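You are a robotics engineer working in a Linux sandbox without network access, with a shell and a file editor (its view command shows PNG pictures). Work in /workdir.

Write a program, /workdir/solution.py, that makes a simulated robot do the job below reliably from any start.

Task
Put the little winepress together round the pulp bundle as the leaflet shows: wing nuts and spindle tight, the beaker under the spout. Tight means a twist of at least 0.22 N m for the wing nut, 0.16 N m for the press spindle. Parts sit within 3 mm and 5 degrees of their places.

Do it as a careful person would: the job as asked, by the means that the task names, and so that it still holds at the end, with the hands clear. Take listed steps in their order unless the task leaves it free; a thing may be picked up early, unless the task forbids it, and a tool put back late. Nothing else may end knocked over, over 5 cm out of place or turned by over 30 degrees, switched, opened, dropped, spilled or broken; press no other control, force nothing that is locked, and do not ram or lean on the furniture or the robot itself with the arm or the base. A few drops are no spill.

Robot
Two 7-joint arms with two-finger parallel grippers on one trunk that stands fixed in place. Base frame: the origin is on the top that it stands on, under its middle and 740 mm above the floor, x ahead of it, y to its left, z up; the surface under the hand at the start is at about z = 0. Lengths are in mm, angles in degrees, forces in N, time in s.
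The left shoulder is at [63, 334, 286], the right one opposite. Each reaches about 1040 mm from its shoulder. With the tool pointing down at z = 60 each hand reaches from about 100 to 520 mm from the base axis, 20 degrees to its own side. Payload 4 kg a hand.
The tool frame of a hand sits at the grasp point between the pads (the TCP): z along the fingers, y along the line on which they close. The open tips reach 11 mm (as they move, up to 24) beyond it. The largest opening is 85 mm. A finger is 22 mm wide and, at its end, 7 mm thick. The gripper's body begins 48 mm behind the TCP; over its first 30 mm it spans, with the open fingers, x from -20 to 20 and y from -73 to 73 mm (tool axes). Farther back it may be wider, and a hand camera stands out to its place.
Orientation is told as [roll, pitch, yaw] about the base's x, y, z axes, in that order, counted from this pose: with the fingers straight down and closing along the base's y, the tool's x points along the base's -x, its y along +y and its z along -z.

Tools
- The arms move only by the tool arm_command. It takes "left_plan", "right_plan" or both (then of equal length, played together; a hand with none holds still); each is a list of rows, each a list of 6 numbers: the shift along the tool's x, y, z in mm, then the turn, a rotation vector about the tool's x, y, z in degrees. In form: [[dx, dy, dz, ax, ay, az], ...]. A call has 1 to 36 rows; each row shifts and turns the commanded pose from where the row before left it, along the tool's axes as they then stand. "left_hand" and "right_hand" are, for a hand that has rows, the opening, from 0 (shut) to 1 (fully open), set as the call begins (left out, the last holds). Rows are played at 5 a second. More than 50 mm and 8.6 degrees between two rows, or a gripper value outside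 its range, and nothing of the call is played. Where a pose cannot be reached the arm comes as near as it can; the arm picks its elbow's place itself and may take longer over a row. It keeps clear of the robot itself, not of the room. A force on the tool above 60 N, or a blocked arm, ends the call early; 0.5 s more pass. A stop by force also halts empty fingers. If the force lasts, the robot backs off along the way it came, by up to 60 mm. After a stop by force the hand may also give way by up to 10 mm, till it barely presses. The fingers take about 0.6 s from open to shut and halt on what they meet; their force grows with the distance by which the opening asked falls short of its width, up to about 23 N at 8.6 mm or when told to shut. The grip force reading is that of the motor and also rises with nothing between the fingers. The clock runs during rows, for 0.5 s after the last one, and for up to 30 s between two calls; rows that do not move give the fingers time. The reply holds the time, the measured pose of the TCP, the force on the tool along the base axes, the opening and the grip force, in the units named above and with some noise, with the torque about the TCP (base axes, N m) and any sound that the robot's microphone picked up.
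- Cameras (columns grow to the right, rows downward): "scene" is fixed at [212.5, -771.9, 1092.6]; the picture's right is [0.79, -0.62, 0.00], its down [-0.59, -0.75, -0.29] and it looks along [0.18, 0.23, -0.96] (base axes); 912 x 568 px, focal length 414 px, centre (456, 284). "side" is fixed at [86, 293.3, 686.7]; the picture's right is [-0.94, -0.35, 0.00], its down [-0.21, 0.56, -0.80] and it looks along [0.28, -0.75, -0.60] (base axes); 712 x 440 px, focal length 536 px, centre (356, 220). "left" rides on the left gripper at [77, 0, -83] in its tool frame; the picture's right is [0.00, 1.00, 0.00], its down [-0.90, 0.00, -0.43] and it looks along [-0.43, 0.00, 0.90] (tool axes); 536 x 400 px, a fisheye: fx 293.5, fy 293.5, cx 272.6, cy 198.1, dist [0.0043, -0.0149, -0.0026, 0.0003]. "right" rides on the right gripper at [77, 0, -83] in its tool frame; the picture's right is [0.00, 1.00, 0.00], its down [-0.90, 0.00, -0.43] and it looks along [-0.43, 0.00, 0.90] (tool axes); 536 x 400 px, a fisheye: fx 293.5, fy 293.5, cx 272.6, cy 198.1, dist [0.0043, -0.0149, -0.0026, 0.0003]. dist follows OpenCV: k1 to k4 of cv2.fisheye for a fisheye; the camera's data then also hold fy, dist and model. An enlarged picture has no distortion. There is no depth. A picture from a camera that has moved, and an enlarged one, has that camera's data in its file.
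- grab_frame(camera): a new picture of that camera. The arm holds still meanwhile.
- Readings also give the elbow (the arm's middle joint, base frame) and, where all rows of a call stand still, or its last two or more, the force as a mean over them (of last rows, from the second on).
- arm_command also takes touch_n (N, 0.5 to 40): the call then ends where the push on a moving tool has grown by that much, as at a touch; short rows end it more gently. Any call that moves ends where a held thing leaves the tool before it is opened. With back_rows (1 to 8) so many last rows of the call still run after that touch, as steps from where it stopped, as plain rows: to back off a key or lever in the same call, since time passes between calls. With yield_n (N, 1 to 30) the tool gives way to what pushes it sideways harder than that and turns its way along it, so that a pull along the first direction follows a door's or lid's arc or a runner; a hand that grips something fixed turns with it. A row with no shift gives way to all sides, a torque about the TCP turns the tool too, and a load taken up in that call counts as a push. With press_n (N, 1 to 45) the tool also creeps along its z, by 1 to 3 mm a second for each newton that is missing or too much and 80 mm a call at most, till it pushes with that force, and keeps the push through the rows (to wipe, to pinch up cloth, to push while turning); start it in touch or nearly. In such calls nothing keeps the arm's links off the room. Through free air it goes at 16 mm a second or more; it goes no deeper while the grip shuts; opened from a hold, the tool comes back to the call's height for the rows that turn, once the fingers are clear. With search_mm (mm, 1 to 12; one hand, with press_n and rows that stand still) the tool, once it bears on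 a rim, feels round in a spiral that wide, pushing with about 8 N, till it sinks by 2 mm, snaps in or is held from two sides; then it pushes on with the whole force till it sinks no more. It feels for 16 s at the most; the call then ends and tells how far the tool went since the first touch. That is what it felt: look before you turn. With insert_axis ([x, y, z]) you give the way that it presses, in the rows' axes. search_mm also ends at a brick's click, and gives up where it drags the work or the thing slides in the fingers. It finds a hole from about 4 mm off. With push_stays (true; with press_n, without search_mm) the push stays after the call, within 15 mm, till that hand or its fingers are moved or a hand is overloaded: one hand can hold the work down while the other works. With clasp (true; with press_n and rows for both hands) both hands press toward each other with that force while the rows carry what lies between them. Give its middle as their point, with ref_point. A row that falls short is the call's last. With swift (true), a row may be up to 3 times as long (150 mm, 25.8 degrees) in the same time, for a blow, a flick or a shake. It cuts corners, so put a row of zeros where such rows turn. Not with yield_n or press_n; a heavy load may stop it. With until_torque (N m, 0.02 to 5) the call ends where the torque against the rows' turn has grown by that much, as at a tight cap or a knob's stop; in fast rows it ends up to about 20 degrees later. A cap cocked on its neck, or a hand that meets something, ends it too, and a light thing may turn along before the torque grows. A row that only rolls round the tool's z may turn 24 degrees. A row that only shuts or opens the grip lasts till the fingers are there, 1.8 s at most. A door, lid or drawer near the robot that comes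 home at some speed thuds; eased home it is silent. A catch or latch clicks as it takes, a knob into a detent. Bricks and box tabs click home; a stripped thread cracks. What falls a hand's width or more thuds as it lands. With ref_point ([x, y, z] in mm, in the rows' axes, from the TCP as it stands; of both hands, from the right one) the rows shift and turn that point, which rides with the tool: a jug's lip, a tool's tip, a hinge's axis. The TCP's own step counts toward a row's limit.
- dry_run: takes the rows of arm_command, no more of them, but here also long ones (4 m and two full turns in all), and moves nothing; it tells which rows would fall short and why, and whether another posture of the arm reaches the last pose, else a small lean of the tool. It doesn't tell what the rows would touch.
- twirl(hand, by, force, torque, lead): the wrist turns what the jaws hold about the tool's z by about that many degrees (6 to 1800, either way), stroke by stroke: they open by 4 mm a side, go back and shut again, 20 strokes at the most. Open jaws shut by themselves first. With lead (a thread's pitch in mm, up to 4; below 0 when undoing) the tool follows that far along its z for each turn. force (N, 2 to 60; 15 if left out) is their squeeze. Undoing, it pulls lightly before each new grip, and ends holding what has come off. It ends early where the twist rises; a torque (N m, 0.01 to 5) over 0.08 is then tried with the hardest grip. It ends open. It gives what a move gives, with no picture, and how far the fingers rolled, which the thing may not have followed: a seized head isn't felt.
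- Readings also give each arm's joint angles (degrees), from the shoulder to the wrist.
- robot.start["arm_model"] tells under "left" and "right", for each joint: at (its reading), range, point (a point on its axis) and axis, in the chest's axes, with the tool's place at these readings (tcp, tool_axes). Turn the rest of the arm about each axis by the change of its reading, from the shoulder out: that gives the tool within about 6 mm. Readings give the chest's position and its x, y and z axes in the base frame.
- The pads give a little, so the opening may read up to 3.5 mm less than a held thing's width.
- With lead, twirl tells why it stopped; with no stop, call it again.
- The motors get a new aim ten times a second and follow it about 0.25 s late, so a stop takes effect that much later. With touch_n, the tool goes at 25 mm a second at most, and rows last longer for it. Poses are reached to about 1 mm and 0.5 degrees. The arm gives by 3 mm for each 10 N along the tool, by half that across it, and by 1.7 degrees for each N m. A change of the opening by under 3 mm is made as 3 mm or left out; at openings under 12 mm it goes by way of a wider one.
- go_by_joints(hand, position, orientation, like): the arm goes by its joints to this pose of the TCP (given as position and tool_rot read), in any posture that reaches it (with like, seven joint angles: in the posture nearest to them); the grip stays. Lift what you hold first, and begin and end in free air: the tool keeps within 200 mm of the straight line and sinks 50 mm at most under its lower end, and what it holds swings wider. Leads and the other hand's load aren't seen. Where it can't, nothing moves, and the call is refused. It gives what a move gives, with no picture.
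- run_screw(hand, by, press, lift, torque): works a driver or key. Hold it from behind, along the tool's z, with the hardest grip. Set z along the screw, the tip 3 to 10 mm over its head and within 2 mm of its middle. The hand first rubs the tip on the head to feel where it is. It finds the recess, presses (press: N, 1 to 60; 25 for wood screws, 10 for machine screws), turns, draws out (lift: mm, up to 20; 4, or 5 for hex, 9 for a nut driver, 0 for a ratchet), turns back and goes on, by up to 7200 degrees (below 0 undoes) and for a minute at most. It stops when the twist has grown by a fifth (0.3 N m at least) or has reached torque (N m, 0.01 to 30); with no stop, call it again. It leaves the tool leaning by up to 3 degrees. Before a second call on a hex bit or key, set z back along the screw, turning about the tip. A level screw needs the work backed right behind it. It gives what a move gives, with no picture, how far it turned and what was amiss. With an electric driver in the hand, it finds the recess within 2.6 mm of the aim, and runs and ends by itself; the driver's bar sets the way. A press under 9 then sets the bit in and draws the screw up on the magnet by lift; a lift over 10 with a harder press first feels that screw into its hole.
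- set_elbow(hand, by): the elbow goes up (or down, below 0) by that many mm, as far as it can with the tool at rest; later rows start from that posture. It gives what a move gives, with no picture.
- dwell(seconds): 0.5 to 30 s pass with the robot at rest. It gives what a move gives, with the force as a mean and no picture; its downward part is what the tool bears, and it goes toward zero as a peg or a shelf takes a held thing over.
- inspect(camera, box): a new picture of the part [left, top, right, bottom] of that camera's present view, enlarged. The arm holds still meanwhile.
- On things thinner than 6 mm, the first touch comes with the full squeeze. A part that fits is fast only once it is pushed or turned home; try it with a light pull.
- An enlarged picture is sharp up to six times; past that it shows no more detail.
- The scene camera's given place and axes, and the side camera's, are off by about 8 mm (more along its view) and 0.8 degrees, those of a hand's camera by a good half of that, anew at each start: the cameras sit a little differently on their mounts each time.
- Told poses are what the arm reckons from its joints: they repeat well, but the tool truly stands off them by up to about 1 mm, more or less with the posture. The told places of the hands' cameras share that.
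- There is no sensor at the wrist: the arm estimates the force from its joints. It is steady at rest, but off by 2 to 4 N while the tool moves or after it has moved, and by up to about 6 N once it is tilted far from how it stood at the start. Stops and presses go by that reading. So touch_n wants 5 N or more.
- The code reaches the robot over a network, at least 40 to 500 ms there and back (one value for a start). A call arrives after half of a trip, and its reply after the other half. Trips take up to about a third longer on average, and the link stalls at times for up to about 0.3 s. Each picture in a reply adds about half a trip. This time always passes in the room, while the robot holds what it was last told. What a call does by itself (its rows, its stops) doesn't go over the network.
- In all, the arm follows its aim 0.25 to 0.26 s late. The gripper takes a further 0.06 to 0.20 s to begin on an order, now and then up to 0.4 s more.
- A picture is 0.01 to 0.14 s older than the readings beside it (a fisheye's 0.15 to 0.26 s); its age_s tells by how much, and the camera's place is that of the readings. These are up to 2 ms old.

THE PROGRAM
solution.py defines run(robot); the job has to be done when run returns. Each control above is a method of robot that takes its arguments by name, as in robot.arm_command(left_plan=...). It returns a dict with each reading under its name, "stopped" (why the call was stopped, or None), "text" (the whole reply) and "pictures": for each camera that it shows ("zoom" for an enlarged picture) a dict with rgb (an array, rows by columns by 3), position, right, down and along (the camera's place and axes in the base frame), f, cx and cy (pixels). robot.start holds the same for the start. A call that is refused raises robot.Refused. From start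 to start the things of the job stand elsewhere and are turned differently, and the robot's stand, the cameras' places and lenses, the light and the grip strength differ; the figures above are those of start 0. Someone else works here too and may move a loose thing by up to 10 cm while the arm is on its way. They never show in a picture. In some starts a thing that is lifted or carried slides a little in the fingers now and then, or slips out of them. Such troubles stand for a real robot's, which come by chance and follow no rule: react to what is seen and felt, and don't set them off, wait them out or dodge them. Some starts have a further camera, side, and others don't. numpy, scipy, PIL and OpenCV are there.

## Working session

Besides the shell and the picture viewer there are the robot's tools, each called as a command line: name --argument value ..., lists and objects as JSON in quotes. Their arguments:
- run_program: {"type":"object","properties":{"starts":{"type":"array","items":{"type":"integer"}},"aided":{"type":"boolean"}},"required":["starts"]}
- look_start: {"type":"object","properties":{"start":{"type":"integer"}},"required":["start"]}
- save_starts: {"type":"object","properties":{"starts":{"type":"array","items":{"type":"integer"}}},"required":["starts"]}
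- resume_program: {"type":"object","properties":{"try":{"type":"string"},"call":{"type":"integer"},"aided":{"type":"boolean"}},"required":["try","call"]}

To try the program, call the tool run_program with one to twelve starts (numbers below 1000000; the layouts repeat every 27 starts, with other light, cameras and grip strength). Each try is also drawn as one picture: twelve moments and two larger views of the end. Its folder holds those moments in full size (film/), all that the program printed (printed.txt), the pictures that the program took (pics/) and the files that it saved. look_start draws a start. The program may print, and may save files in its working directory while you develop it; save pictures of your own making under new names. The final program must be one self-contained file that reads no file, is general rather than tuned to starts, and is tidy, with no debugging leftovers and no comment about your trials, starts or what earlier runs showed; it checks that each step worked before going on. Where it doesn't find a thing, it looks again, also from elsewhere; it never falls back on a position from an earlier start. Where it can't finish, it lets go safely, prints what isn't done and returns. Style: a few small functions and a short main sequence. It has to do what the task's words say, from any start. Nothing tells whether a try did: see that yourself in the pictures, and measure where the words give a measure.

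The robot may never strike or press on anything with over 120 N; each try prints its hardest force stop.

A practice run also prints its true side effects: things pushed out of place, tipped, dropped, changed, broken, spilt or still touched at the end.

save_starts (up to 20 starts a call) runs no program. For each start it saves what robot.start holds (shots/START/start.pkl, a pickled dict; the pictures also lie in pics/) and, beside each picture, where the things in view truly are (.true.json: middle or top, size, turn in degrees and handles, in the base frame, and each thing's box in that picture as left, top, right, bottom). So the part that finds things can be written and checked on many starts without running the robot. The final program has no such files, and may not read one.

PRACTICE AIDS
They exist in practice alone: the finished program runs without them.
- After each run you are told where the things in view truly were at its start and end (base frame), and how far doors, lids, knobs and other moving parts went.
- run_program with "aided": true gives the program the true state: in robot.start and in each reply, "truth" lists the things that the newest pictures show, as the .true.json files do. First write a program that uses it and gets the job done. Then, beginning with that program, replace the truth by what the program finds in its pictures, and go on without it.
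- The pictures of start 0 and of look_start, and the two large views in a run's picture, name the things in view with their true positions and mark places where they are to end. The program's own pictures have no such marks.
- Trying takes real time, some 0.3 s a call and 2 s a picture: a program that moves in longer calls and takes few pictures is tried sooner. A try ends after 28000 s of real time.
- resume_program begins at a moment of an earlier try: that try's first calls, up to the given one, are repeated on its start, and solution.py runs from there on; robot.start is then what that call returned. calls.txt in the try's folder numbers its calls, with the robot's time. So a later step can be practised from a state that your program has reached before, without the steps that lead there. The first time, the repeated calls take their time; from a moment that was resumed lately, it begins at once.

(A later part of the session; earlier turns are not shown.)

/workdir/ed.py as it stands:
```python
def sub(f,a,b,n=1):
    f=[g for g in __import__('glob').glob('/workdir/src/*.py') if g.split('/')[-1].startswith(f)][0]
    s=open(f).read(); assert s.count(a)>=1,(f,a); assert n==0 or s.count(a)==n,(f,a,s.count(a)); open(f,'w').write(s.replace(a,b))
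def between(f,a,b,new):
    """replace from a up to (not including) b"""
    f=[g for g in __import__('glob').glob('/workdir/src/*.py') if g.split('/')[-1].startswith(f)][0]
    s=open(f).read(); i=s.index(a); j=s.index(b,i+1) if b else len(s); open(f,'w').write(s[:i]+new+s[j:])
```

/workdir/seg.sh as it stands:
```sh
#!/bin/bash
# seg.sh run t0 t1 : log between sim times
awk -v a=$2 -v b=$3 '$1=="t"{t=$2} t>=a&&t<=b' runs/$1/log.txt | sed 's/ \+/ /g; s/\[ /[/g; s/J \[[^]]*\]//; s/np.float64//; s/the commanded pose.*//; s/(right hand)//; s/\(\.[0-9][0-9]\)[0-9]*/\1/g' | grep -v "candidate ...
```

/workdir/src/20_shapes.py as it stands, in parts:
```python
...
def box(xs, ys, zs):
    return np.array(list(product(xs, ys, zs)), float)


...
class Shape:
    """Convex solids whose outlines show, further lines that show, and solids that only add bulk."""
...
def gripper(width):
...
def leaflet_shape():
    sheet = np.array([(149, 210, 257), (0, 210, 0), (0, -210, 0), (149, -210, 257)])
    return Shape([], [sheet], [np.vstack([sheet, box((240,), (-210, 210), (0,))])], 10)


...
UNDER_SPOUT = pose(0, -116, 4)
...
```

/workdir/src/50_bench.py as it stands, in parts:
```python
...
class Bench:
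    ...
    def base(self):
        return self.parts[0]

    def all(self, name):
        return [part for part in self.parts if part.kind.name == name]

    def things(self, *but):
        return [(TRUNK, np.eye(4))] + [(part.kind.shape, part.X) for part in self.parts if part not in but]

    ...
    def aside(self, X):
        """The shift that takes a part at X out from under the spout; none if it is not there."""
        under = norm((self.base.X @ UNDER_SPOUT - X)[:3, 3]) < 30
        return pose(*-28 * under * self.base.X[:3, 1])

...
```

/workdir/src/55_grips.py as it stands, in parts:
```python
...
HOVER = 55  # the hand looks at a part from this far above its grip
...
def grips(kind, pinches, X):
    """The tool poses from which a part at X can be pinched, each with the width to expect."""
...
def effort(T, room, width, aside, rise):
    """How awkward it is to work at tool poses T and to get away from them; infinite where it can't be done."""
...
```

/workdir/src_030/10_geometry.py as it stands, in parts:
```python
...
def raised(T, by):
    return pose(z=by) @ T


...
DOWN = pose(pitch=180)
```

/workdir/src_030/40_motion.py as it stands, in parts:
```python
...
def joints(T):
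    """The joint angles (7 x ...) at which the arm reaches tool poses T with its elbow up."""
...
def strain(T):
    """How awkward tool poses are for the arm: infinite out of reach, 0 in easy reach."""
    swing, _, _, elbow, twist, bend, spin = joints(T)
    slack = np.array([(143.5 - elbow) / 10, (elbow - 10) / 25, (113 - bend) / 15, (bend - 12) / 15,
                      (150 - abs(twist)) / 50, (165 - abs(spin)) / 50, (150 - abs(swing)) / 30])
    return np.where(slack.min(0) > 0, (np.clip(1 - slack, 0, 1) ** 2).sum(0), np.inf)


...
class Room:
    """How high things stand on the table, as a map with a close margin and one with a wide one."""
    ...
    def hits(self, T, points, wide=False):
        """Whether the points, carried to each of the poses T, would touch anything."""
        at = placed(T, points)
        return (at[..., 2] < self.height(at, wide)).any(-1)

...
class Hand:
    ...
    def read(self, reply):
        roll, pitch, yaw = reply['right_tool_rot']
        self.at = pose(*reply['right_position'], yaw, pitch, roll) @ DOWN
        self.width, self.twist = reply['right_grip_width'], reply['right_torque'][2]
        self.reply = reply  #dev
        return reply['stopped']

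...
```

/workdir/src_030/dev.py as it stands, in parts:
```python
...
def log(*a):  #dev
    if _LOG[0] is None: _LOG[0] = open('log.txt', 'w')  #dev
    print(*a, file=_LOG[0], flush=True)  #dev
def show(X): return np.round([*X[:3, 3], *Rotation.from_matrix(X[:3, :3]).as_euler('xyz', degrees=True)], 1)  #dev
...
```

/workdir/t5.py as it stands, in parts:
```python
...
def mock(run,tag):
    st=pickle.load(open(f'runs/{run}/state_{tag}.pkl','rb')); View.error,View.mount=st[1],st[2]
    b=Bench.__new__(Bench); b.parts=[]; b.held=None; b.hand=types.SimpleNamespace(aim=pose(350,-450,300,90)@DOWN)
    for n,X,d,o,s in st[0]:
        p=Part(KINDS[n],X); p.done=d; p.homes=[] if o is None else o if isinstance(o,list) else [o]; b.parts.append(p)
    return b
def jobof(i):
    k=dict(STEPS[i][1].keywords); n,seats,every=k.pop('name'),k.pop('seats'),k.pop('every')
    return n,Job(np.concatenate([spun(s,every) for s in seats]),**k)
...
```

View /workdir/my/m.png

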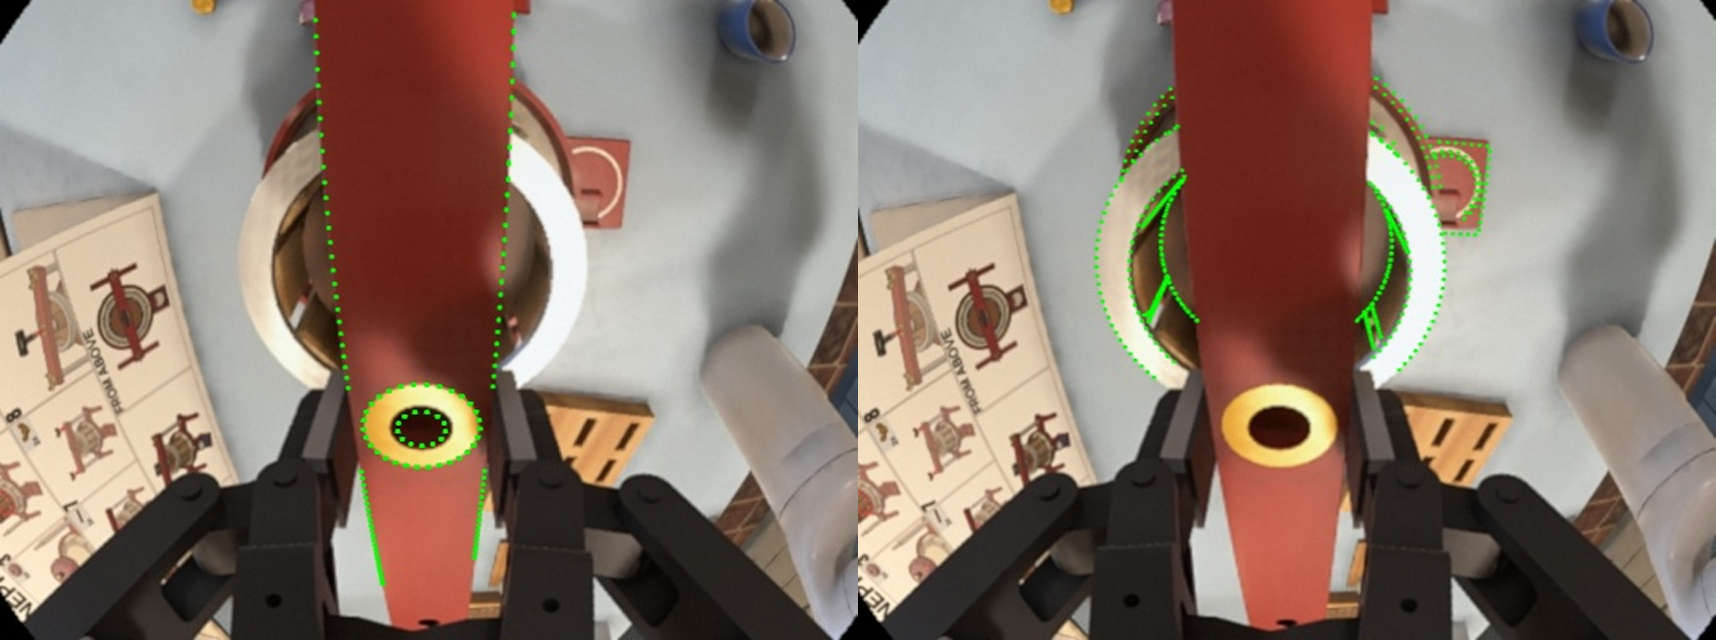

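```bash
cd /workdir; ./seg.sh 031_start59 1225 1300 250 | head -40
```

```text
 t 1226.4 5 [396.9 -373.3 271.6 -0.1 -0.2 101.2] err [-0.4 -0. -0.1 -0. 0.1 0.2] F [-1.8, -2.2, -2.1] Tz 0.07 w 59.5  
 t 1227.7 1 {'right_hand': 1.0} [397. -373.3 271.7 -0.1 -0.2 101.2] err [-0.4 -0.1 -0.2 -0. 0.1 0.2] F [-1.8, -2.2, -2.1] Tz 0.03 w 85.2  
locate nut 0.47 [396.4 -372.7 189.8 1.7 0.5 -47.2] moved [-0.7 0.7 -0.6 1.7 0.6 5.5] fit158
press 0.39 moved [-0.3 -0.1 -0. 0. -0. -0.3] fit159
offset nut [-0.6 0.4 -0.6] 1.8
STATE tightnut1 t 1227.7
grip spindle direct 2.71 [301.9 -731. 28.6 0. 30. -149.8] 56
 t 1234.6 23 {'right_hand': 1.0} [300.9 -730. 83.8 0. 30. -149.9] err [-0.2 -1.3 -0.3 -0.1 -0. 0.1] F [-1.8, -0.5, -0.7] Tz 0.1 w 85.2  
locate spindle 0.33 [357.6 -701.7 2.2 79.7 -10.7 -61.3] moved [0.3 -7.5 0. -6.2 -1.4 -1.1] fit160
 t 1236.5 3 [301.3 -730.2 82.5 0. 29.9 -151.3] err [-0.4 -1.4 -0.6 -0.1 -0.1 0.1] F [0.2, -0.6, -1.0] Tz 0.16 w 85.2  
locate spindle 0.35 [357.9 -701.3 1. 81.2 -12.4 -61.1] moved [-0.4 -1.1 -0.6 1.5 -0.1 1.7] fit161
 t 1238.2 3 [301.9 -730.3 79.2 0. 30. -151.4] err [-0.7 -1.1 -0.2 -0.2 -0.1 0.3] F [0.9, -0.1, 0.1] Tz 0.26 w 85.2  
 t 1239.5 1 {'right_hand': 0.81} [301.9 -730.4 79.3 0. 29.9 -151.4] err [-0.7 -1. -0.3 -0.2 -0.2 0.3] F [1.0, -0.1, 0.1] Tz 0.26 w 69.2  
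 t 1242.6 8 {'touch_n': 10} [302.3 -730.5 25.5 0.2 30. -151.2] err [0.2 -0.7 -1.2 -0.3 -0.1 0.2] F [-0.1, 0.0, 3.7] Tz 0.05 w 69.5  
 t 1244.4 1 {'right_hand': 0.0} [302.3 -731.7 28.3 0.5 30.2 -150.9] err [1.1 0.3 -3.9 -0.4 0.1 -0.1] F [-0.4, -2.6, 8.7] Tz 0.04 w 57.5  
 t 1246.7 8 [302.1 -730.6 74. -0.1 30.1 -151.1] err [-1.9 -1.1 3.9 0.5 -0.1 0.2] F [0.9, -0.8, -1.8] Tz 0.22 w 57.5  
hold spindle 0.26 moved [1. 1.4 3.5 0.9 -6.2 -1.2] fit162
 t 1254.9 32 [376. -506. 286. -0.8 -44.9 31.3] err [-0.6 -0.3 0.1 0.2 0.1 -0.1] F [0.4, -0.4, -1.9] Tz 0.2 w 57.5  
hold spindle 0.33 moved [1.5 0.6 -2.3 0.6 -5.1 0. ] fit163
press 0.38 moved [0.6 0.8 0.1 -0. 0. -0. ] fit164
 t 1257.2 2 [380.2 -505.4 286.2 0.6 -39.8 31. ] err [-1.2 -0.7 -0.1 -0.2 0.1 0.1] F [-0.8, -0.9, -2.1] Tz 0.05 w 57.5  
 t 1259.3 7 {'touch_n': 8} [379.9 -505. 259. 0.6 -39.8 30.9] err [-15.8 -0. -17.7 -0.1 0.1 0.2] F [-0.1, -0.6, -1.5] Tz 0.18 w 57.5  stopped in row 5 : the force on the tool changed by as much as was asked; 
put short by [-12. 0.3 -13.8 -0.3 0.1 0.2] 18.3
 t 1272.9 1 {'press_n': 8, 'search_mm': 6, 'insert_axis': [0.64, -0.00, 0.76]} [368.5 -507.1 215.1 0.7 -37.9 31. ] err [35.8 3.7 27.2 -0.3 2. 0.1] F [-1.3, -4.9, -2.3] Tz 0.47 w 57.5  the right tool went since the first touch: [-11.5, -1.8, -43.9] | 
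FEEL stopped in row 1 : it sank and bears again, or is held from two sides; 
put short by [24.4 4.4 12.9 -0.5 2. 0.2] -25.6
 t 1274.5 6 [378.6 -506.7 247.7 -0.1 -39.8 31. ] err [25. -1.2 28.1 0.5 0.1 0.1] F [-4.6, -1.4, 6.0] Tz 0.11 w 14.0  stopped in row 4 : the held thing left the tool; 
SEARCH spindle
 t 1275.9 3 [379.6 -506.2 377.4 -0.1 -39.6 31. ] err [0.8 -0.1 2.7 -0. 0.2 -0. ] F [0.0, -0.3, -3.1] Tz 0.04 w 14.0  
 t 1281.0 0 joints [158.4 -697.1 400.1 -0.1 0.1 14.8] err [-0. -0.1 -0.1 0.1 0.1 0.2] F [1.1, 0.4, -0.6] Tz 0.15 w 14.0  
 t 1283.4 4 {'right_hand': 1.0} [158.3 -696.7 400.3 -0.1 15.1 15.1] err [0. 0.4 -0.3 0.1 0.1 -0.1] F [0.9, 0.0, 0.6] Tz 0.11 w 85.2  heard: thud
 t 1286.0 6 {'right_hand': 1.0} [314.1 -612.1 400.2 0. 14.9 42.1] err [0. 0.4 -0.2 0. -0.1 -0.1] F [0.5, 0.3, -0.1] Tz 0.12 w 85.2  
 t 1288.7 6 {'right_hand': 1.0} [414.6 -465.9 400.1 0. 15.1 68.8] err [-0.1 0.2 -0.2 -0.1 0.1 0.2] F [-1.4, -2.0, -1.1] Tz 0.03 w 85.2  
 t 1291.2 6 {'right_hand': 1.0} [437.9 -289.8 400. 0.2 15. 96.2] err [-0.5 -0. -0.1 -0.1 -0. -0.2] F [0.5, -1.7, 0.2] Tz 0.11 w 85.2  
 t 1293.7 6 {'right_hand': 1.0} [378.3 -122.3 400.5 -0.2 15.1 122.9] err [-0.7 -0. -0.7 0.2 0.1 0.1] F [2.5, -0.7, -0.3] Tz 0.06 w 85.2  
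 t 1296.2 6 {'right_hand': 1.0} [250. -0.4 400.2 0.1 15.1 149.9] err [-0.2 -0.5 -0.3 -0.1 0.1 0.1] F [1.3, 0.2, 1.0] Tz 0.07 w 85.2  
found spindle [24.5 -728.8 67.9 178.4 7.2 9.6]
TROUBLE the spindle has slipped out
grip spindle stop 2.69 [18. -736. 22.1 0. -40. 99.6] 56
```

```bash
cd /workdir; python3 - <<'E'
import cv2,numpy as np
ims=[cv2.resize(cv2.imread(f'runs/031_start59/fit{n}.jpg'),(520,520),interpolation=cv2.INTER_AREA) for n in (160,161,162,163,164,158)]
cv2.imwrite('my/m.png',np.vstack([np.hstack(ims[:3]),np.hstack(ims[3:])]))
E
```

```text
(no output)
```

View /workdir/my/m.png

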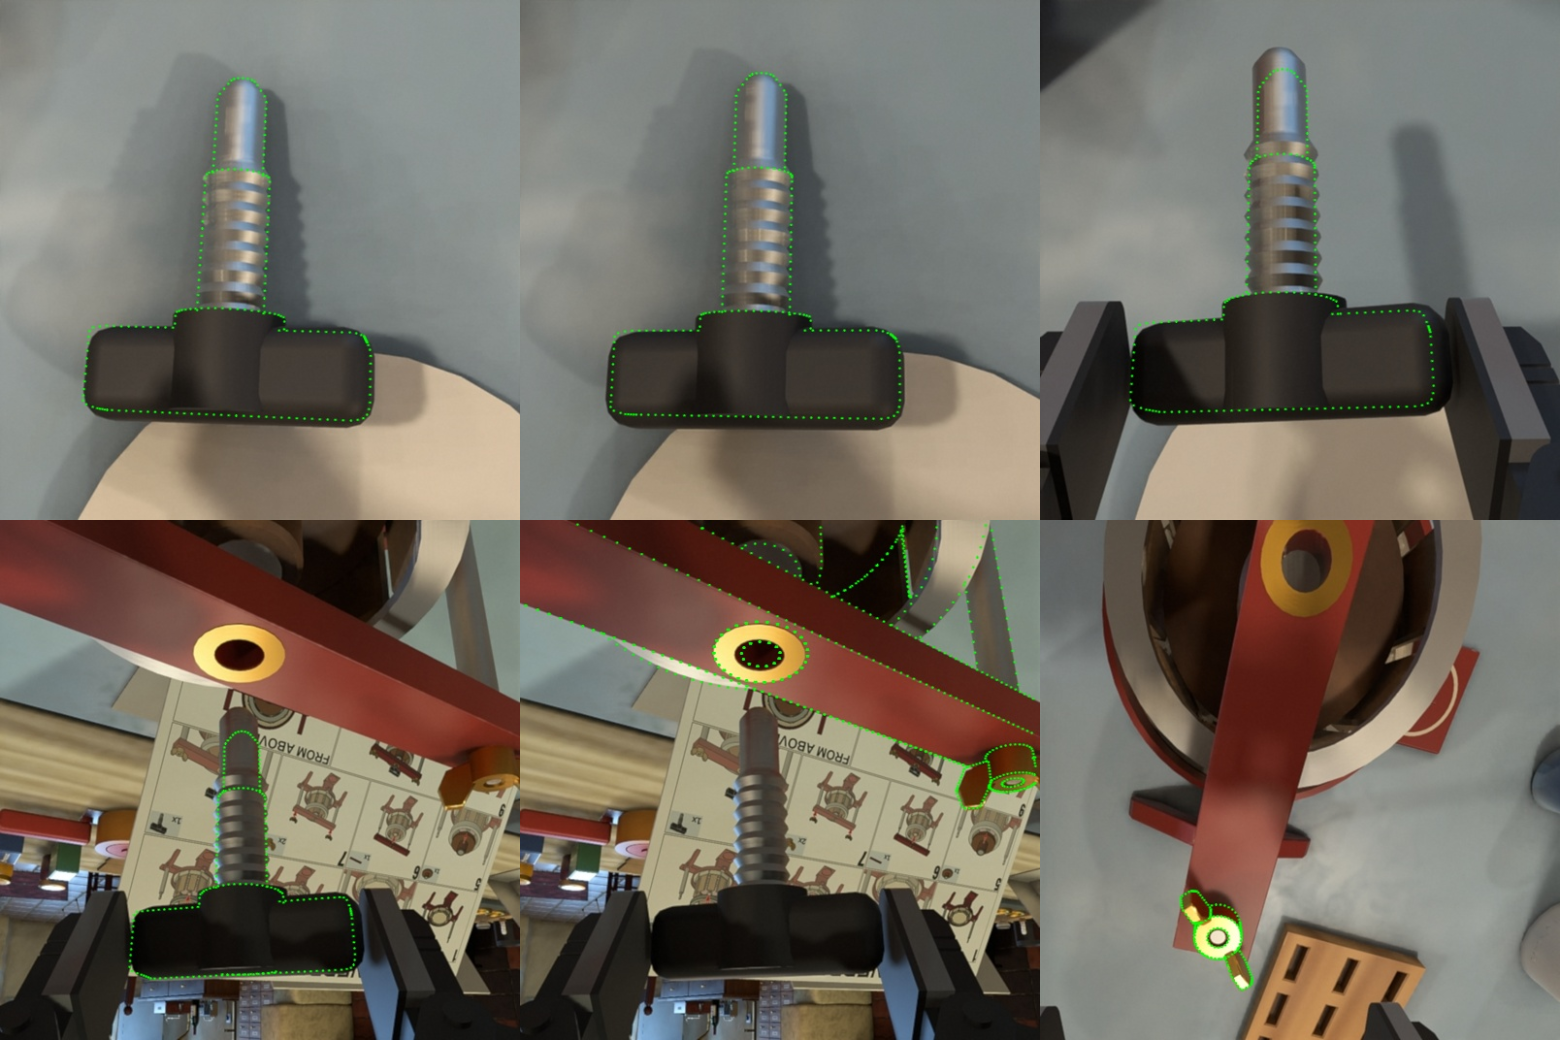

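```bash
cd /workdir; ./seg.sh 031_start59 1365 1600 170 | grep -v "right_hand\|^stroke" | head -60
```

```text
 t 1371.1 32 [380.6 -505. 277.6 -1.6 -56.3 31.8] err [0.5 0.1 0.3 0. -0. -0.2] F [1.4, 1.3, -3.7] Tz 0.13 w 57.2  
hold spindle 0.37 moved [0. 0.2 0.1 0.1 -0.2 -0.3] fit172
press 0.36 moved [-1. 0.7 -0. 0. 0. 0.1] fit173
 t 1373.0 2 [381.6 -504.6 278.8 -0.6 -56. 31. ] err [0.1 -0.3 0.1 -0.1 0.1 -0.1] F [0.5, 1.2, -2.3] Tz 0.0 w 57.2  
 t 1376.1 7 {'touch_n': 8} [381.1 -505.5 233.3 -0.4 -56. 30.9] err [-3.1 -0.8 -3.2 -0.2 0.1 -0. ] F [-2.6, -0.8, -1.8] Tz 0.26 w 56.8  stopped in row 7 : the force on the
put short by [0.5 -0.8 -0.8 -0.3 0.1 0.1] 0.0
 t 1378.9 5 [381.2 -505.2 289.5 -0.5 -55.9 30.9] err [-0.6 -0.6 -1.2 -0.1 0.2 -0.1] F [-0.3, -0.8, -2.6] Tz 0.23 w 70.5  
locate spindle 0.43 [392.5 -498.9 167.9 3.7 0.6 124.2] moved [-1.7 1.4 -1.6 3.7 0.7 6.4] fit174
press 0.37 moved [0.3 -0.5 0.1 0. 0. -0. ] fit175
offset spindle [1.8 -0.3 -1.7] 3.7
STATE spindle0 t 1380.2
locate spindle 0.4 [389.3 -501.5 170.6 3.1 0.6 126.1] moved [-0.3 4.2 2.4 -0.6 0.1 1.8] fit176
 t 1390.0 6 {'touch_n': 10} [389.3 -502. 227.2 0.1 -0.1 125.7] err [0.1 0.1 -1.2 -0.2 -0.1 0.2] F [0.6, 0.7, -1.5] Tz 0.08 w 69.2  
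 t 1393.4 6 {'until_torque': 0.35} [391.9 -499.5 227.1 -0.2 -0.4 63. ] err [0.5 0.9 0.2 -0. -0.2 -0.3] F [3.0, 1.8, 0.1] Tz 0.0 w 21.5  
 t 1403.6 16 {'until_torque': 0.35} [393.9 -495.9 225. -0.2 -0.6 62.9] err [-7.2 -1.3 -0.7 0.1 -0.6 -0.4] F [9.6, 12.5, -2.4] Tz 0.1 w 21.5  
recentre [-1.8 -3.2]
 t 1404.5 1 [392.2 -499.1 224.7 -0. -0.5 62.8] err [-0.1 -0. 0.3 -0.2 0.1 0.1] F [7.3, 12.5, -1.9] Tz 0.05 w 21.5  
 t 1415.0 16 {'until_torque': 0.35} [392.1 -499.7 224.5 -0.1 -0.5 62. ] err [-6.7 -1.5 0.1 0.1 -0.5 -0.1] F [9.0, 11.4, -1.1] Tz 0.18 w 21.5  
recentre [-1.6 -2.8]
 t 1415.9 1 [389.2 -503.6 224.7 0. -0.5 61.9] err [1.6 0.6 -0.2 -0.1 0. 0.1] F [5.9, 8.2, 1.4] Tz 0.26 w 21.5  
 t 1427.2 16 {'until_torque': 0.35} [388.8 -504.5 225.5 -0.1 -0.5 60.9] err [-4.5 -0.6 0.1 0. -0.4 0.3] F [3.6, 4.9, 0.1] Tz 0.07 w 21.5  
recentre [-1.2 -1.9]
 t 1428.1 1 [388.8 -504.5 225.5 -0.1 -0.5 61. ] err [-2.3 -0.1 0. -0. -0. -0.1] F [5.8, 7.6, 0.1] Tz 0.01 w 21.5  
 t 1437.9 15 {'until_torque': 0.35} [389.1 -504.6 224.8 -0.1 -0.5 60.8] err [-6.6 -0.8 0.2 0. -0.5 0.2] F [6.9, 9.2, -0.6] Tz 0.2 w 21.5  
recentre [-1.8 -2.8]
 t 1438.8 1 [387.2 -507.8 224.7 -0.2 -0.2 60.8] err [0.4 -0.1 0.1 0.1 0.3 -0. ] F [8.7, 7.1, -1.6] Tz 0.02 w 21.5  
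 t 1449.1 16 {'until_torque': 0.35} [386.4 -509.3 224.9 -0.2 -0.3 59.5] err [-5.4 -1.3 -0.1 0.2 0. 0.5] F [5.4, 9.0, -1.5] Tz 0.06 w 21.5  
recentre [-1.1 -2. ]
 t 1450.0 1 [386.4 -509.3 224.9 -0.2 -0.3 59.5] err [-2.3 -0. 0. 0. -0. -0. ] F [8.3, 12.0, -1.5] Tz 0.0 w 21.5  
 t 1459.8 15 {'until_torque': 0.35} [386.6 -509.6 225.2 -0.2 -0.6 60. ] err [-6.6 -1.7 0. 0.2 -0.3 -0.2] F [8.3, 8.2, -0.9] Tz 0.15 w 21.5  
recentre [-1.9 -2.7]
 t 1460.7 1 [384.4 -512.3 225.3 -0.2 -0.4 59.8] err [0.1 0.3 -0.1 0. 0.2 0.2] F [7.4, 9.0, -0.4] Tz 0.13 w 21.5  
 t 1470.6 16 {'until_torque': 0.35} [384.2 -512.5 225.5 -0.3 -0.6 59. ] err [-5.8 -1.1 0. 0.3 -0.3 0.3] F [7.4, 9.1, 0.2] Tz 0.17 w 21.5  
recentre [-1.7 -3. ]
 t 1471.5 1 [382.3 -515.6 225.5 -0.4 -0.7 59. ] err [0.2 0.1 -0. 0.1 -0.1 0. ] F [8.2, 10.8, 0.9] Tz 0.16 w 21.5  
 t 1481.7 16 {'until_torque': 0.35} [382.1 -515.6 225.3 -0.2 -0.6 59.1] err [-6.4 -1.1 0.1 0.3 -0.5 -0.2] F [6.3, 9.1, -1.2] Tz -0.01 w 21.5  
recentre [-1.5 -2.6]
 t 1482.6 1 [380.7 -518.1 225.3 -0.3 -0.6 59. ] err [-0.1 0. -0. 0.1 0. 0.1] F [6.3, 9.1, -0.8] Tz 0.02 w 21.5  
 t 1492.5 16 {'until_torque': 0.35} [380.8 -517.9 224.9 -0.3 -0.8 58.4] err [-6.2 -0.9 0.1 0.2 -0.8 0.3] F [7.3, 8.4, -0.7] Tz 0.06 w 21.5  
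recentre [-1.6 -2.6]
 t 1493.5 1 [379.1 -520.8 224.7 -0.3 -0.6 58.3] err [0.3 -0.1 0.2 0. 0.2 0.1] F [5.9, 8.1, -0.4] Tz 0.01 w 21.5  
 t 1509.5 26 {'until_torque': 0.35} [379.3 -520.7 224.6 -0.1 -0.6 58.1] err [-6.6 -0.6 -0.3 0. -0.5 -0.1] F [8.0, 7.7, 0.5] Tz 0.07 w 21.5  
recentre [-1.9 -2.8]
 t 1510.3 1 [377. -523.5 224.3 -0.3 -0.6 58.1] err [0.2 0.4 0.3 0.2 -0. -0. ] F [8.4, 7.6, -0.9] Tz 0.13 w 21.5  
 t 1522.5 26 {'until_torque': 0.35} [376.7 -523.9 225.5 -0.2 -0.7 57.2] err [-5.8 -0.5 0.3 0.1 -0.6 0.3] F [4.7, 7.6, 1.4] Tz 0.04 w 21.5  
recentre [-1.4 -2.3]
 t 1523.4 1 [375.4 -525.9 225.4 -0.2 -0.5 57.2] err [-0.3 0. 0.1 0. 0.2 -0. ] F [7.5, 6.0, 1.5] Tz 0.0 w 21.5  
 t 1534.8 26 {'until_torque': 0.35} [373.9 -527.7 225. -0.3 -0.1 107.7] err [-3.8 -0.7 -0.6 0. -0.2 -50.6] F [0.9, -0.1, -0.7] Tz 0.07 w 21.5  stopped in row 20 : the tor
 t 1535.9 2 [374. -527.6 225. -0.2 -0.1 105.5] err [-0.1 -0.1 0. -0.1 0. -1.3] F [0.7, -3.6, 0.5] Tz 0.74 w 22.0  
prove 0.67 22.0
 t 1539.1 5 [373.8 -527.2 279.9 -0.2 -0.2 104.6] err [-0.5 -0. 0.1 -0.1 -0.1 -0.4] F [0.8, -1.0, 0.1] Tz 0.07 w 69.5  
locate spindle 0.05 [390.8 -498.8 161.8 0.5 -0.6 -39.5] moved [-1.2 -1.2 2.8 0.6 -0.5 10. ] fit177
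locate spindle 0.07 [392. -499.4 159.8 -0.2 -3.3 -6.2] moved [0. -0.7 0.8 1. -3.2 43.3] fit178
GAVE UP the spindle does not show on the press
```

```bash
cd /workdir; ./seg.sh 031_start61 470 515 150 | grep -v "^press\|^locate" | tail -28; ./seg.sh 031_start66 1500 1600 150 | grep -v "^press\|^locate" | tail -34 | head -24
```

```text
 t 482.8 1 {'right_hand': 0.32} [336.3 -534.7 232.4 0.5 -5. 138.5] err [-0.2 0.3 0.1 -0.3 0. -0. ] F [0.1, 1.1, 0.0] Tz 0.03 w 28.8  
 t 485.8 8 {'touch_n': 10} [336.7 -534.9 177.2 0.5 -5.1 138.5] err [0.3 0.2 0.3 -0.3 -0.1 -0. ] F [-0.1, 0.5, 1.5] Tz 0.07 w 28.8  
 t 486.9 1 {'right_hand': 0.0} [337. -535.1 179.6 0.4 -4.8 138.6] err [0.4 0.1 -2.1 -0.2 0.2 -0.1] F [-1.7, 0.7, 6.1] Tz 0.07 w 0.0  
 t 488.5 1 {'right_hand': 0.32} [337. -535.1 179.7 0.4 -4.8 138.6] err [0.4 0.1 -2.2 -0.2 0.2 -0.1] F [-1.5, -0.1, 0.4] Tz 0.05 w 28.1  
 t 490.0 5 [336.1 -534.5 232.9 0.4 -4.7 138.6] err [-0.5 0.3 -0.3 -0.2 0.3 -0.1] F [-0.5, -0.4, -0.9] Tz -0.14 w 28.1  
 t 491.6 1 {'right_hand': 1.0} [336.7 -535.2 232.8 0. -5. 138.6] err [0.4 0.4 -0.3 0.2 0. -0.1] F [-1.0, 0.6, 0.7] Tz -0.12 w 85.1  
offset hoop [4.8 1.4 0.2] 0.1
NUDGE [-4.8 -1.4]
 t 493.3 3 [339.1 -531.6 232.7 0.1 -9.9 138.6] err [-0. 0.6 0.1 0.1 0.1 -0.2] F [0.3, -0.3, -0.7] Tz -0.04 w 85.1  
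 t 494.7 1 {'right_hand': 0.32} [339.1 -531.6 232.6 0.1 -9.9 138.6] err [-0. 0.6 0.2 0.1 0.1 -0.2] F [0.3, -0.3, -0.8] Tz -0.03 w 28.3  
 t 497.6 8 {'touch_n': 10} [339.1 -530.8 177.3 0.1 -9.9 138.6] err [-0.5 -0. 0.6 0.1 0.1 -0.2] F [1.6, 0.3, 1.2] Tz 0.24 w 28.3  
 t 498.6 1 {'right_hand': 0.0} [339.6 -531.6 180.2 0.1 -9.7 138.6] err [-0.1 0.3 -2.5 0.1 0.3 -0.2] F [0.1, -0.9, 6.3] Tz 0.17 w 0.0  
 t 500.1 1 {'right_hand': 0.32} [339.5 -531.5 180.3 0.1 -9.9 138.6] err [-0.3 0.3 -2.5 0.1 0.1 -0.2] F [0.2, -0.6, -0.4] Tz 0.15 w 28.1  
 t 501.7 5 [339.1 -531.1 232.7 0.1 -9.8 138.6] err [-0.4 0.2 0.2 0.1 0.2 -0.2] F [0.3, 0.9, -1.2] Tz 0.06 w 28.1  
 t 502.9 1 {'right_hand': 1.0} [339.5 -530.9 232.8 0.3 -10.1 138.5] err [-0.2 -0.2 0. -0.1 -0.1 -0.1] F [0.4, 0.4, -0.3] Tz 0.03 w 85.1  
offset hoop [-0.5 -4.1 0.2] 0.1
NUDGE [0.5 4.1]
 t 504.6 3 [335.5 -538.8 233.9 -0.1 -15. 138.6] err [0.1 0.3 -0.5 -0. -0.1 -0.1] F [0.8, 1.4, -0.1] Tz 0.13 w 85.1  
 t 505.9 1 {'right_hand': 0.32} [335.5 -538.7 233.8 -0.1 -15.1 138.6] err [0.1 0.2 -0.4 -0. -0.2 -0.1] F [0.8, 1.4, -0.2] Tz 0.13 w 28.1  
 t 508.9 8 {'touch_n': 10} [335.5 -538.6 177.6 -0.1 -15.1 138.6] err [0.3 0.1 0.8 -0. -0.2 -0.1] F [0.4, 1.0, 1.7] Tz 0.07 w 28.1  
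 t 510.2 1 {'right_hand': 0.0} [335.9 -539.2 181. -0.1 -14.9 138.6] err [0.1 0.3 -2.6 -0. 0. -0.1] F [1.8, -1.6, 3.7] Tz 0.05 w 0.0  
 t 511.6 1 {'right_hand': 0.32} [335.9 -539.1 181. -0.1 -14.9 138.6] err [0.1 0.2 -2.6 -0. 0. -0.1] F [-0.1, -0.3, -0.8] Tz 0.04 w 28.1  
 t 513.1 5 [334.9 -538.4 233.4 -0.1 -14.8 138.6] err [-0.4 0.4 0.1 -0. 0.1 -0.1] F [0.2, -0.5, 0.2] Tz -0.02 w 28.1  
 t 514.3 1 {'right_hand': 1.0} [335. -538.5 233.4 -0.1 -14.8 138.7] err [-0.3 0.4 0.1 -0. 0.1 -0.2] F [0.4, -0.5, 0.1] Tz -0.02 w 85.1  
offset hoop [2.6 1.1 0.4] 0.1
STATE hoop0 t 514.3
grip follower direct 0.05 [149.9 -922.8 48.3 0. 0. 135. ] 40

 t 1523.6 1 {'right_hand': 0.21} [192.3 -466.8 112.7 0.2 -25. 62.9] err [0.7 -0.8 -0.4 -0.4 0.1 -0.3] F [1.9, -1.2, -2.1] Tz -0.11 w 18.4  
 t 1527.5 10 {'touch_n': 10} [219.5 -465.1 57.4 0.2 -25.1 62.9] err [0.8 0.1 -0.1 -0.4 -0. -0.3] F [1.1, -2.1, 1.0] Tz -0.03 w 18.4  
 t 1528.7 1 {'right_hand': 0.0} [219.5 -465.1 57.6 0.2 -25. 62.9] err [0.7 0.1 -0.3 -0.4 0.1 -0.3] F [1.2, -2.0, 1.1] Tz 0.0 w 7.3  
 t 1529.7 2 [221.6 -466.1 57.8 0.2 -25. 62.9] err [1. -0.5 -0.6 -0.4 0.1 -0.3] F [-0.3, -0.8, -0.5] Tz -0.1 w 7.3  
 t 1530.7 2 [221. -464.8 57.7 0.2 -25.1 62.9] err [0.6 0. -0.5 -0.4 -0. -0.3] F [0.8, -1.5, -0.3] Tz 0.02 w 7.3  
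 t 1531.7 1 {'right_hand': 0.21} [221.4 -465.6 57.6 -0.3 -24.9 63.1] err [1.1 -0.7 -0.7 0. 0.2 -0.5] F [1.1, 0.8, 0.6] Tz 0.15 w 18.1  
 t 1533.5 6 [192.8 -466.4 112.5 -0.3 -24.8 63.2] err [1. 0. -0.6 -0. 0.3 -0.6] F [-0.4, -2.1, -1.7] Tz -0.12 w 18.1  
 t 1535.0 1 {'right_hand': 1.0} [193. -466.6 112.2 0.2 -25. 62.9] err [1.2 -0.2 -0.4 -0.4 0.1 -0.3] F [0.8, -1.6, -1.1] Tz -0.03 w 85.3  
offset beaker [-1.3 3.1 1.7] 1.0
NUDGE [1.3 -3.1]
 t 1536.9 3 [193.2 -463.8 113.1 -0.3 -24.8 63.1] err [1. -0.5 -0.5 -0.2 0.3 -0.6] F [-0.4, -1.1, -1.6] Tz -0.25 w 85.3  
 t 1538.3 1 {'right_hand': 0.21} [193.2 -463.8 113. -0.3 -24.9 63.1] err [1. -0.5 -0.4 -0.2 0.2 -0.6] F [-0.4, -1.2, -1.3] Tz -0.26 w 17.6  
 t 1542.2 10 {'touch_n': 10} [221.9 -461.7 58. -0.3 -24.9 63.2] err [0.1 -0.8 0.1 -0.3 0.2 -0.7] F [0.7, -1.5, 1.2] Tz 0.28 w 17.6  
 t 1543.2 1 {'right_hand': 0.0} [221.8 -461.7 58.1 -0.3 -24.9 63.1] err [0.1 -0.7 0. -0.2 0.2 -0.6] F [0.6, -0.9, 0.3] Tz 0.21 w 6.8  
 t 1544.5 3 [222. -465.5 58. -0.3 -24.9 63.1] err [1.1 -0.1 -0.4 -0.2 0.2 -0.6] F [1.4, -0.1, 0.5] Tz 0.2 w 6.8  
 t 1545.5 2 [223.6 -464. 58. -0.3 -24.9 63.1] err [0.3 -0.2 0.1 -0.2 0.2 -0.6] F [-0.3, -1.1, -1.6] Tz 0.0 w 6.8  
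 t 1546.7 1 {'right_hand': 0.21} [223.6 -464. 58. -0.3 -24.9 63.1] err [0.3 -0.2 0.1 -0.2 0.2 -0.6] F [-0.3, -1.1, -1.5] Tz 0.02 w 18.1  
 t 1548.5 6 [195.1 -465.7 113.6 -0.3 -24.8 63.1] err [0.6 0. -0.8 -0.2 0.3 -0.6] F [0.8, -1.4, -1.7] Tz 0.01 w 18.1  
 t 1549.9 1 {'right_hand': 1.0} [195.4 -466. 113.2 -0.4 -25. 62.7] err [0.9 -0.4 -0.5 0.1 0.1 -0.2] F [1.5, -1.2, 0.0] Tz 0.08 w 85.3  
offset beaker [1.4 3.1 2.2] 1.1
NUDGE [-1.4 -3.1]
 t 1551.8 3 [196.3 -463.8 113.3 0.1 -25.2 63. ] err [0.8 -0.6 -0.1 -0.1 -0.1 -0.3] F [1.8, -0.8, -1.1] Tz 0.09 w 85.3  
 t 1553.2 1 {'right_hand': 0.21} [196.3 -463.8 113.3 0.1 -25.2 63. ] err [0.8 -0.6 -0.1 -0.1 -0.1 -0.3] F [1.8, -1.2, -1.2] Tz 0.1 w 17.6  
 t 1557.1 10 {'touch_n': 10} [223.8 -461.6 58.7 0.2 -25.2 63. ] err [0.1 0.3 -0.1 -0.2 -0.1 -0.3] F [1.7, -1.7, 1.6] Tz 0.45 w 17.6  
```

```bash
cd /workdir; python3 - <<'E'
import glob,re,numpy as np
for pre in ('030','031'):
  for d in sorted(glob.glob(f'runs/{pre}_*')):
    v=[];cal=''
    for l in open(d+'/log.txt'):
        if l.startswith('calibrated'): cal=l.split('[')[1].split(',')[:6]
        if l.startswith('STATE nut1'): break
        if l.startswith('press'): v.append([float(x) for x in re.findall(r'-?\d+\.?\d*',l.split('moved')[1])])
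    if v: v=np.array(v); print(d[5:],len(v),np.sqrt((v**2).mean(0))[[0,1,2,5]].round(2),''.join(cal))
E
```

```text
030_start51 32 [0.73 0.55 0.   0.26] 1.38 -2.27 7.65 0.23 0.15 0.05
030_start52 4 [0.17 0.37 0.   0.  ] -4.25 -0.37 -7.18 -0.22 -0.01 -0.28
030_start53 34 [0.44 0.3  0.   0.14] -3.3 3.6 6.53 0.16 -0.08 0.06
030_start54 30 [0.6  0.54 0.   0.22] 4.16 -1.12 -2.31 0.04 -0.22 -0.37
030_start55 32 [1.13 2.24 0.   0.88] -1.81 -0.83 1.98 -0.1 0.08 -0.13
030_start56 32 [0.73 0.96 0.   0.29] -2.31 -0.27 3.16 0.16 -0.24 -0.22
030_start57 32 [0.34 0.48 0.   0.27] -2.47 -1.11 -2.41 -0.11 0.54 -0.34
030_start58 32 [0.81 1.1  0.   0.28] -1.96 3.15 0.23 -0.16 0.55 0.05
031_start59 33 [0.41 0.31 0.47 0.19] 4.34 1.24 -7.17 -0.17 0.42 0.49
031_start60 35 [0.77 1.16 0.6  0.27] 2.5 1.71 -0.74 0.2 -0.06 -0.26
031_start61 30 [0.72 0.67 0.46 0.37] 3.6 3.26 3.25 0.45 0.1 0.04
031_start62 33 [0.76 0.78 0.44 0.27] -0.48 7.09 7.77 -0.63 0.71 -0.23
031_start63 31 [0.56 0.48 0.48 0.19] 2.29 -3.79 1.63 0.2 -0.04 0.41
031_start64 34 [0.75 0.7  0.49 0.17] 1.01 -0.54 -7.15 -0.01 -0.17 -0.39
031_start66 33 [0.5  0.82 0.39 0.19] 1.15 2.47 2.27 0.03 -0.15 -0.15
```

```bash
cd /workdir; cat > t8.py <<'E'
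exec(open('t5.py').read().split("if __name__")[0])
b=mock('031_start62','tightspindle0'); n,job=jobof(10); p=b.all(n)[0]; print(show(p.X))
room=Room(b.things(p))
opts=list(grips(p.kind,p.kind.pinches,p.X))
for width in (48,5):
    T=np.array([T for T,w in opts if w==width]); s=strain(T); s2=strain(raised(T,HOVER)); e=effort(T,room,width,np.eye(4),HOVER)
    print(width,len(T),np.isfinite(s).sum(),(np.isfinite(s)&np.isfinite(s2)).sum(),np.isfinite(e).sum())
    for i in np.flatnonzero(np.isfinite(s+s2))[:8]:
        pts=np.vstack([gripper(w).skin for w in (width,width+13)]); tips,body=pts[pts[:,2]>-12],pts[pts[:,2]<=-12]
        print(show(T[i]@DOWN),joints(T[i]),room.hits(raised(T[i],8),tips),room.hits(raised(T[i],-3),body),room.hits(raised(T[i],52),gripper(85).skin))
    J=joints(T); i=np.argsort(J[3])[:3]; print(J[:,i].T)
E
python3 t8.py; ls runs | grep "start\(8\|35\)$"; grep -h "found beaker" runs/*start35/log.txt runs/*start8/log.txt
```

```text
[  92.4 -233.6   -0.5   -0.7   -0.5    0. ]
48 456 35 35 22
[  99.4 -233.2   46.3    0.   -45.   180. ] [ 20.5  46.    0.  138.9 -22.5  40.5   2.6] False True True
[  98.9 -233.2   46.9    0.   -40.   180. ] [ 22.1  42.3   0.  142.5 -24.6  35.6   3.1] False True True
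[  99.2 -231.3   46.3    0.   -45.  -165. ] [ 31.8  45.8   0.  135.4 -17.1  43.8   0.5] False True True
[  98.7 -231.4   46.9    0.   -40.  -165. ] [ 33.   42.1   0.  139.1 -18.5  38.8   0.6] False True True
[  98.  -231.6   47.3    0.   -35.  -165. ] [ 34.5  38.6   0.  142.9 -20.3  33.6   0.9] False True True
[  98.5 -229.6   46.3    0.   -45.  -150. ] [ 42.6  45.8   0.  132.7 -12.3  46.5  -0.5] False False False
[  98.  -229.8   46.9    0.   -40.  -150. ] [ 43.5  42.1   0.  136.4 -13.1  41.4  -0.5] False False False
[  97.4 -230.2   47.3   -0.   -35.  -150. ] [ 44.6  38.6   0.  140.3 -14.2  36.1  -0.5] False False False
[[  74.    46.     0.   129.3    1.    49.7    0.1]
 [  74.    46.     0.   129.3    1.    49.7 -179.9]
 [  63.6   46.     0.   129.6   -3.4   49.4   -0.4]]
5 912 71 71 51
[ 101.5 -210.5   50.1    0.   -45.   180. ] [ 24.6  45.1   0.  137.  -25.5  43.1   1.3] False True True
[ 100.8 -210.5   50.9    0.   -40.   180. ] [ 26.5  41.3   0.  140.5 -27.5  38.4   1.3] False True True
[  95.3 -208.8   50.1    0.   -45.  -165. ] [ 35.8  45.1   0.  133.8 -20.4  46.1  -0.6] False False False
[  94.6 -209.    50.8    0.   -40.  -165. ] [ 37.2  41.3   0.  137.4 -21.7  41.2  -0.8] False False False
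[  93.7 -209.2   51.3    0.   -35.  -165. ] [ 39.1  37.7   0.  141.  -23.3  36.2  -0.9] False False False
[  88.9 -208.8   50.1    0.   -45.  -150. ] [ 46.5  45.2   0.  131.3 -15.6  48.4  -1.3] False False False
[  88.3 -209.2   50.8    0.   -40.  -150. ] [ 47.7  41.4   0.  135.  -16.5  43.4  -1.6] False False False
[  87.5 -209.7   51.3   -0.   -35.  -150. ] [ 49.1  37.8   0.  138.7 -17.6  38.3  -1.8] False False False
[[  70.    45.3    0.   128.8    4.5   50.9 -179.3]
 [  70.    45.3    0.   128.8    4.5   50.9    0.7]
 [  67.5   45.4    0.   128.8   -6.8   50.7  179. ]]
006_start8
015_start35grep: runs/*start8/log.txt: No such file or directory
```

View /workdir/shots/8/pics/000_scene.png

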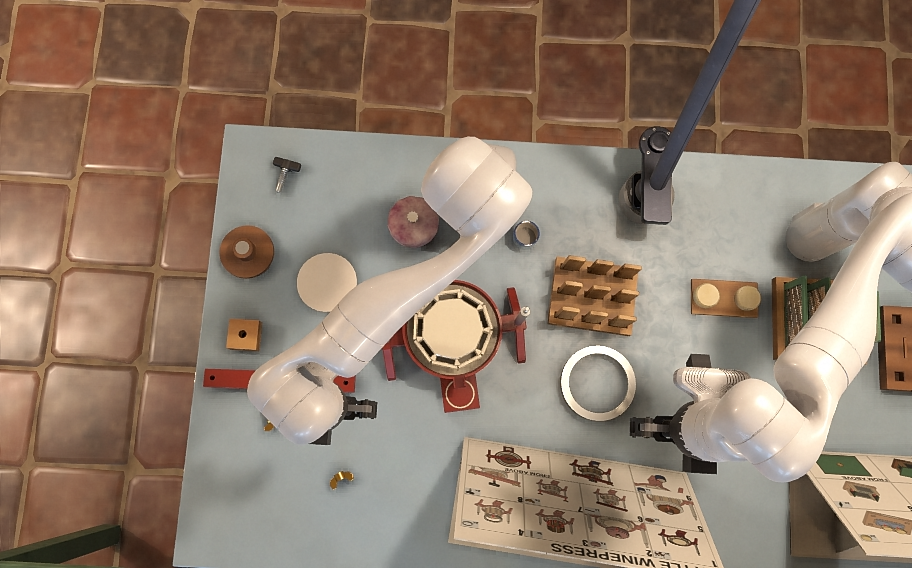

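```bash
cd /workdir; cat >> t8.py <<'E'
print('--- put options')
goal=b.base.X@UNDER_SPOUT; opts=list(grips(p.kind,p.kind.pinches,goal)); aside=b.aside(goal)
print([ (q.kind.name,show(q.X)) for q in b.parts[:2]])
for width in (48,5):
    T=np.array([T for T,w in opts if w==width]); s=strain(T); s2=strain(aside@raised(T,70)); e=effort(T,room,width,aside,70)
    print(width,len(T),np.isfinite(s).sum(),(np.isfinite(s)&np.isfinite(s2)).sum(),np.isfinite(e).sum())
    pts=np.vstack([gripper(w).skin for w in (width,width+13)]); tips,body=pts[pts[:,2]>-12],pts[pts[:,2]<=-12]
    free=~(room.hits(raised(T,8),tips)|room.hits(raised(T,-3),body)|room.hits(aside@raised(T,52),gripper(85).skin))
    print('free',free.sum())
    for i in np.flatnonzero(free)[:14]: print(show(T[i]@DOWN),joints(T[i]),s[i].round(1),s2[i].round(1))
E
python3 t8.py | sed -n '/--- put/,$p'; ls runs/*/state_survey.pkl | sed 's/.*start//; s/\/.*//' | awk '{print $1%27}' | sort -n | uniq | tr '\n' ' '
```

```text
--- put options
[('base', array([ 289.1, -366.2,   -1. ,   -0.1,    0. ,  100.7])), ('leaflet', array([ 516.1, -127.3,    0.2,   -0.7,    0.1,   -6.6]))]
48 456 319 318 0
free 0
5 912 643 643 0
free 0
0 1 2 3 4 5 6 7 8 9 10 12 13 14 15 16 17 18 19 20 21 22 23 24 25 26 
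```

```bash
cd /workdir; python3 - <<'E'
from ed import *
between('20','def leaflet_shape','SLOTS =','''def leaflet_shape():
    sheet = np.array([(149, 210, 257), (0, 210, 0), (0, -210, 0), (149, -210, 257)])
    slices = [np.vstack([sheet[:2] * (share, 1, share), sheet[2:] * (share, 1, share), box((240 * share,), (-210, 210), (0,))])
              for share in (0.2, 0.4, 0.6, 0.8, 1)]
    return Shape([], [sheet], slices, 10)


''')
between('20','def leaflet_shape','SLOTS =','''def leaflet_shape():
    def across(*profile):
        return np.array([(x, y, z) for x, z in profile for y in (-210, 210)])

    slices = [across((x, 0), (x, 1.725 * x), (x + 25, 1.725 * (x + 25)), (x + 25, 0)) for x in range(0, 125, 25)]
    sheet = across((0, 0), (149, 257))[[3, 1, 0, 2]]
    return Shape([], [sheet], slices + [across((125, 0), (125, 216), (149, 257), (240, 0))], 10)


''')
E
python3 t8.py | sed -n '/--- put/,$p'
```

```text
--- put options
[('base', array([ 289.1, -366.2,   -1. ,   -0.1,    0. ,  100.7])), ('leaflet', array([ 516.1, -127.3,    0.2,   -0.7,    0.1,   -6.6]))]
48 456 319 318 7
free 21
[ 405.4 -345.    50.6    0.   -15.   175.7] [ -2.8  38.2  -0.  110.   -0.5  46.8  -1.1] 0.0 0.0
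[ 405.4 -345.    50.6    0.    15.    -4.3] [ -2.8  38.2  -0.  110.   -0.5  46.8 178.9] inf inf
[ 406.3 -345.    51.     0.    20.    -4.3] [ -2.9  41.2  -0.  104.9  -0.6  53.9 179. ] inf inf
[ 407.3 -345.1   51.1   -0.    25.    -4.3] [ -3.   44.4  -0.   99.7  -0.6  60.8 179.1] inf inf
[ 408.2 -345.2   51.1    0.    30.    -4.3] [ -3.1  47.8  -0.   94.6  -0.7  67.5 179.2] inf inf
[ 409.  -345.2   50.9    0.    35.    -4.3] [ -3.1  51.4  -0.   89.5  -0.7  74.1 179.2] inf inf
[ 405.3 -344.4   50.6    0.   -15.  -169.3] [  0.1  38.1   0.  110.3   3.8  46.4   7.6] 0.0 0.0
[ 404.5 -344.5   50.1    0.   -10.  -169.3] [ -0.7  35.4  -0.  115.3   3.1  39.1   8.8] 0.0 0.0
[ 405.3 -344.4   50.6   -0.    15.    10.7] [   0.1   38.1    0.   110.3    3.8   46.4 -172.4] inf inf
[ 406.3 -344.2   51.     0.    20.    10.7] [   0.7   41.     0.   105.3    4.2   53.5 -173.1] inf inf
[ 407.2 -344.    51.1   -0.    25.    10.7] [   1.2   44.2    0.   100.3    4.6   60.3 -173.7] inf inf
[ 408.1 -343.8   51.1   -0.    30.    10.7] [   1.7   47.6    0.    95.2    4.9   66.9 -174.1] inf inf
[ 409.  -343.7   50.9    0.    35.    10.7] [   2.1   51.2    0.    90.2    5.1   73.4 -174.4] inf inf
[ 406.  -343.4   51.     0.   -20.  -154.3] [  4.2  40.4   0.  106.8   9.2  51.8  14.6] 0.0 0.0
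5 912 643 643 62
free 62
[ 427.6 -343.5   54.2    0.   -45.  -109.3] [23.7 51.4  0.  99.7 34.1 67.3 22.5] 0.0 0.0
[ 427.3 -344.2   54.9    0.   -40.  -109.3] [ 21.9  48.2   0.  102.6  33.1  62.4  24.4] 0.0 0.0
[ 427.  -345.    55.4    0.   -35.  -109.3] [ 19.7  45.1   0.  105.5  31.9  57.6  26.8] 0.0 0.0
[ 426.7 -346.1   55.7    0.   -30.  -109.3] [ 17.3  42.3   0.  108.2  30.3  52.6  29.8] 0.0 0.0
[ 426.7 -346.1   55.7    0.    30.    70.7] [  17.3   42.3    0.   108.2   30.3   52.6 -150.2] 0.5 0.3
[ 427.  -345.    55.4    0.    35.    70.7] [  19.7   45.1    0.   105.5   31.9   57.6 -153.2] 0.6 0.4
[ 427.3 -344.2   54.9    0.    40.    70.7] [  21.9   48.2    0.   102.6   33.1   62.4 -155.6] 0.7 0.4
[ 427.6 -343.5   54.2    0.    45.    70.7] [  23.7   51.4    0.    99.7   34.1   67.3 -157.5] 0.7 0.5
[ 426.4 -337.2   54.2    0.   -45.   -94.3] [ 28.9  48.8   0.  108.6  43.2  59.7  21.8] 0.0 0.0
[ 426.3 -337.9   54.9    0.   -40.   -94.3] [ 26.6  45.7   0.  110.8  42.2  55.2  24.6] 0.0 0.0
[ 426.3 -338.8   55.4    0.   -35.   -94.3] [ 23.9  42.7   0.  112.9  40.8  50.7  28.1] 0.0 0.0
[ 426.2 -339.9   55.7    0.   -30.   -94.3] [ 20.9  40.    0.  114.7  38.8  46.2  32.3] 0.0 0.0
[ 426.1 -341.1   55.8    0.   -25.   -94.3] [ 17.6  37.7   0.  116.4  36.1  41.8  37.5] 0.0 0.0
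[ 426.  -342.2   55.8    0.   -20.   -94.3] [ 14.   35.7   0.  117.8  32.2  37.5  44. ] 0.0 0.0
```

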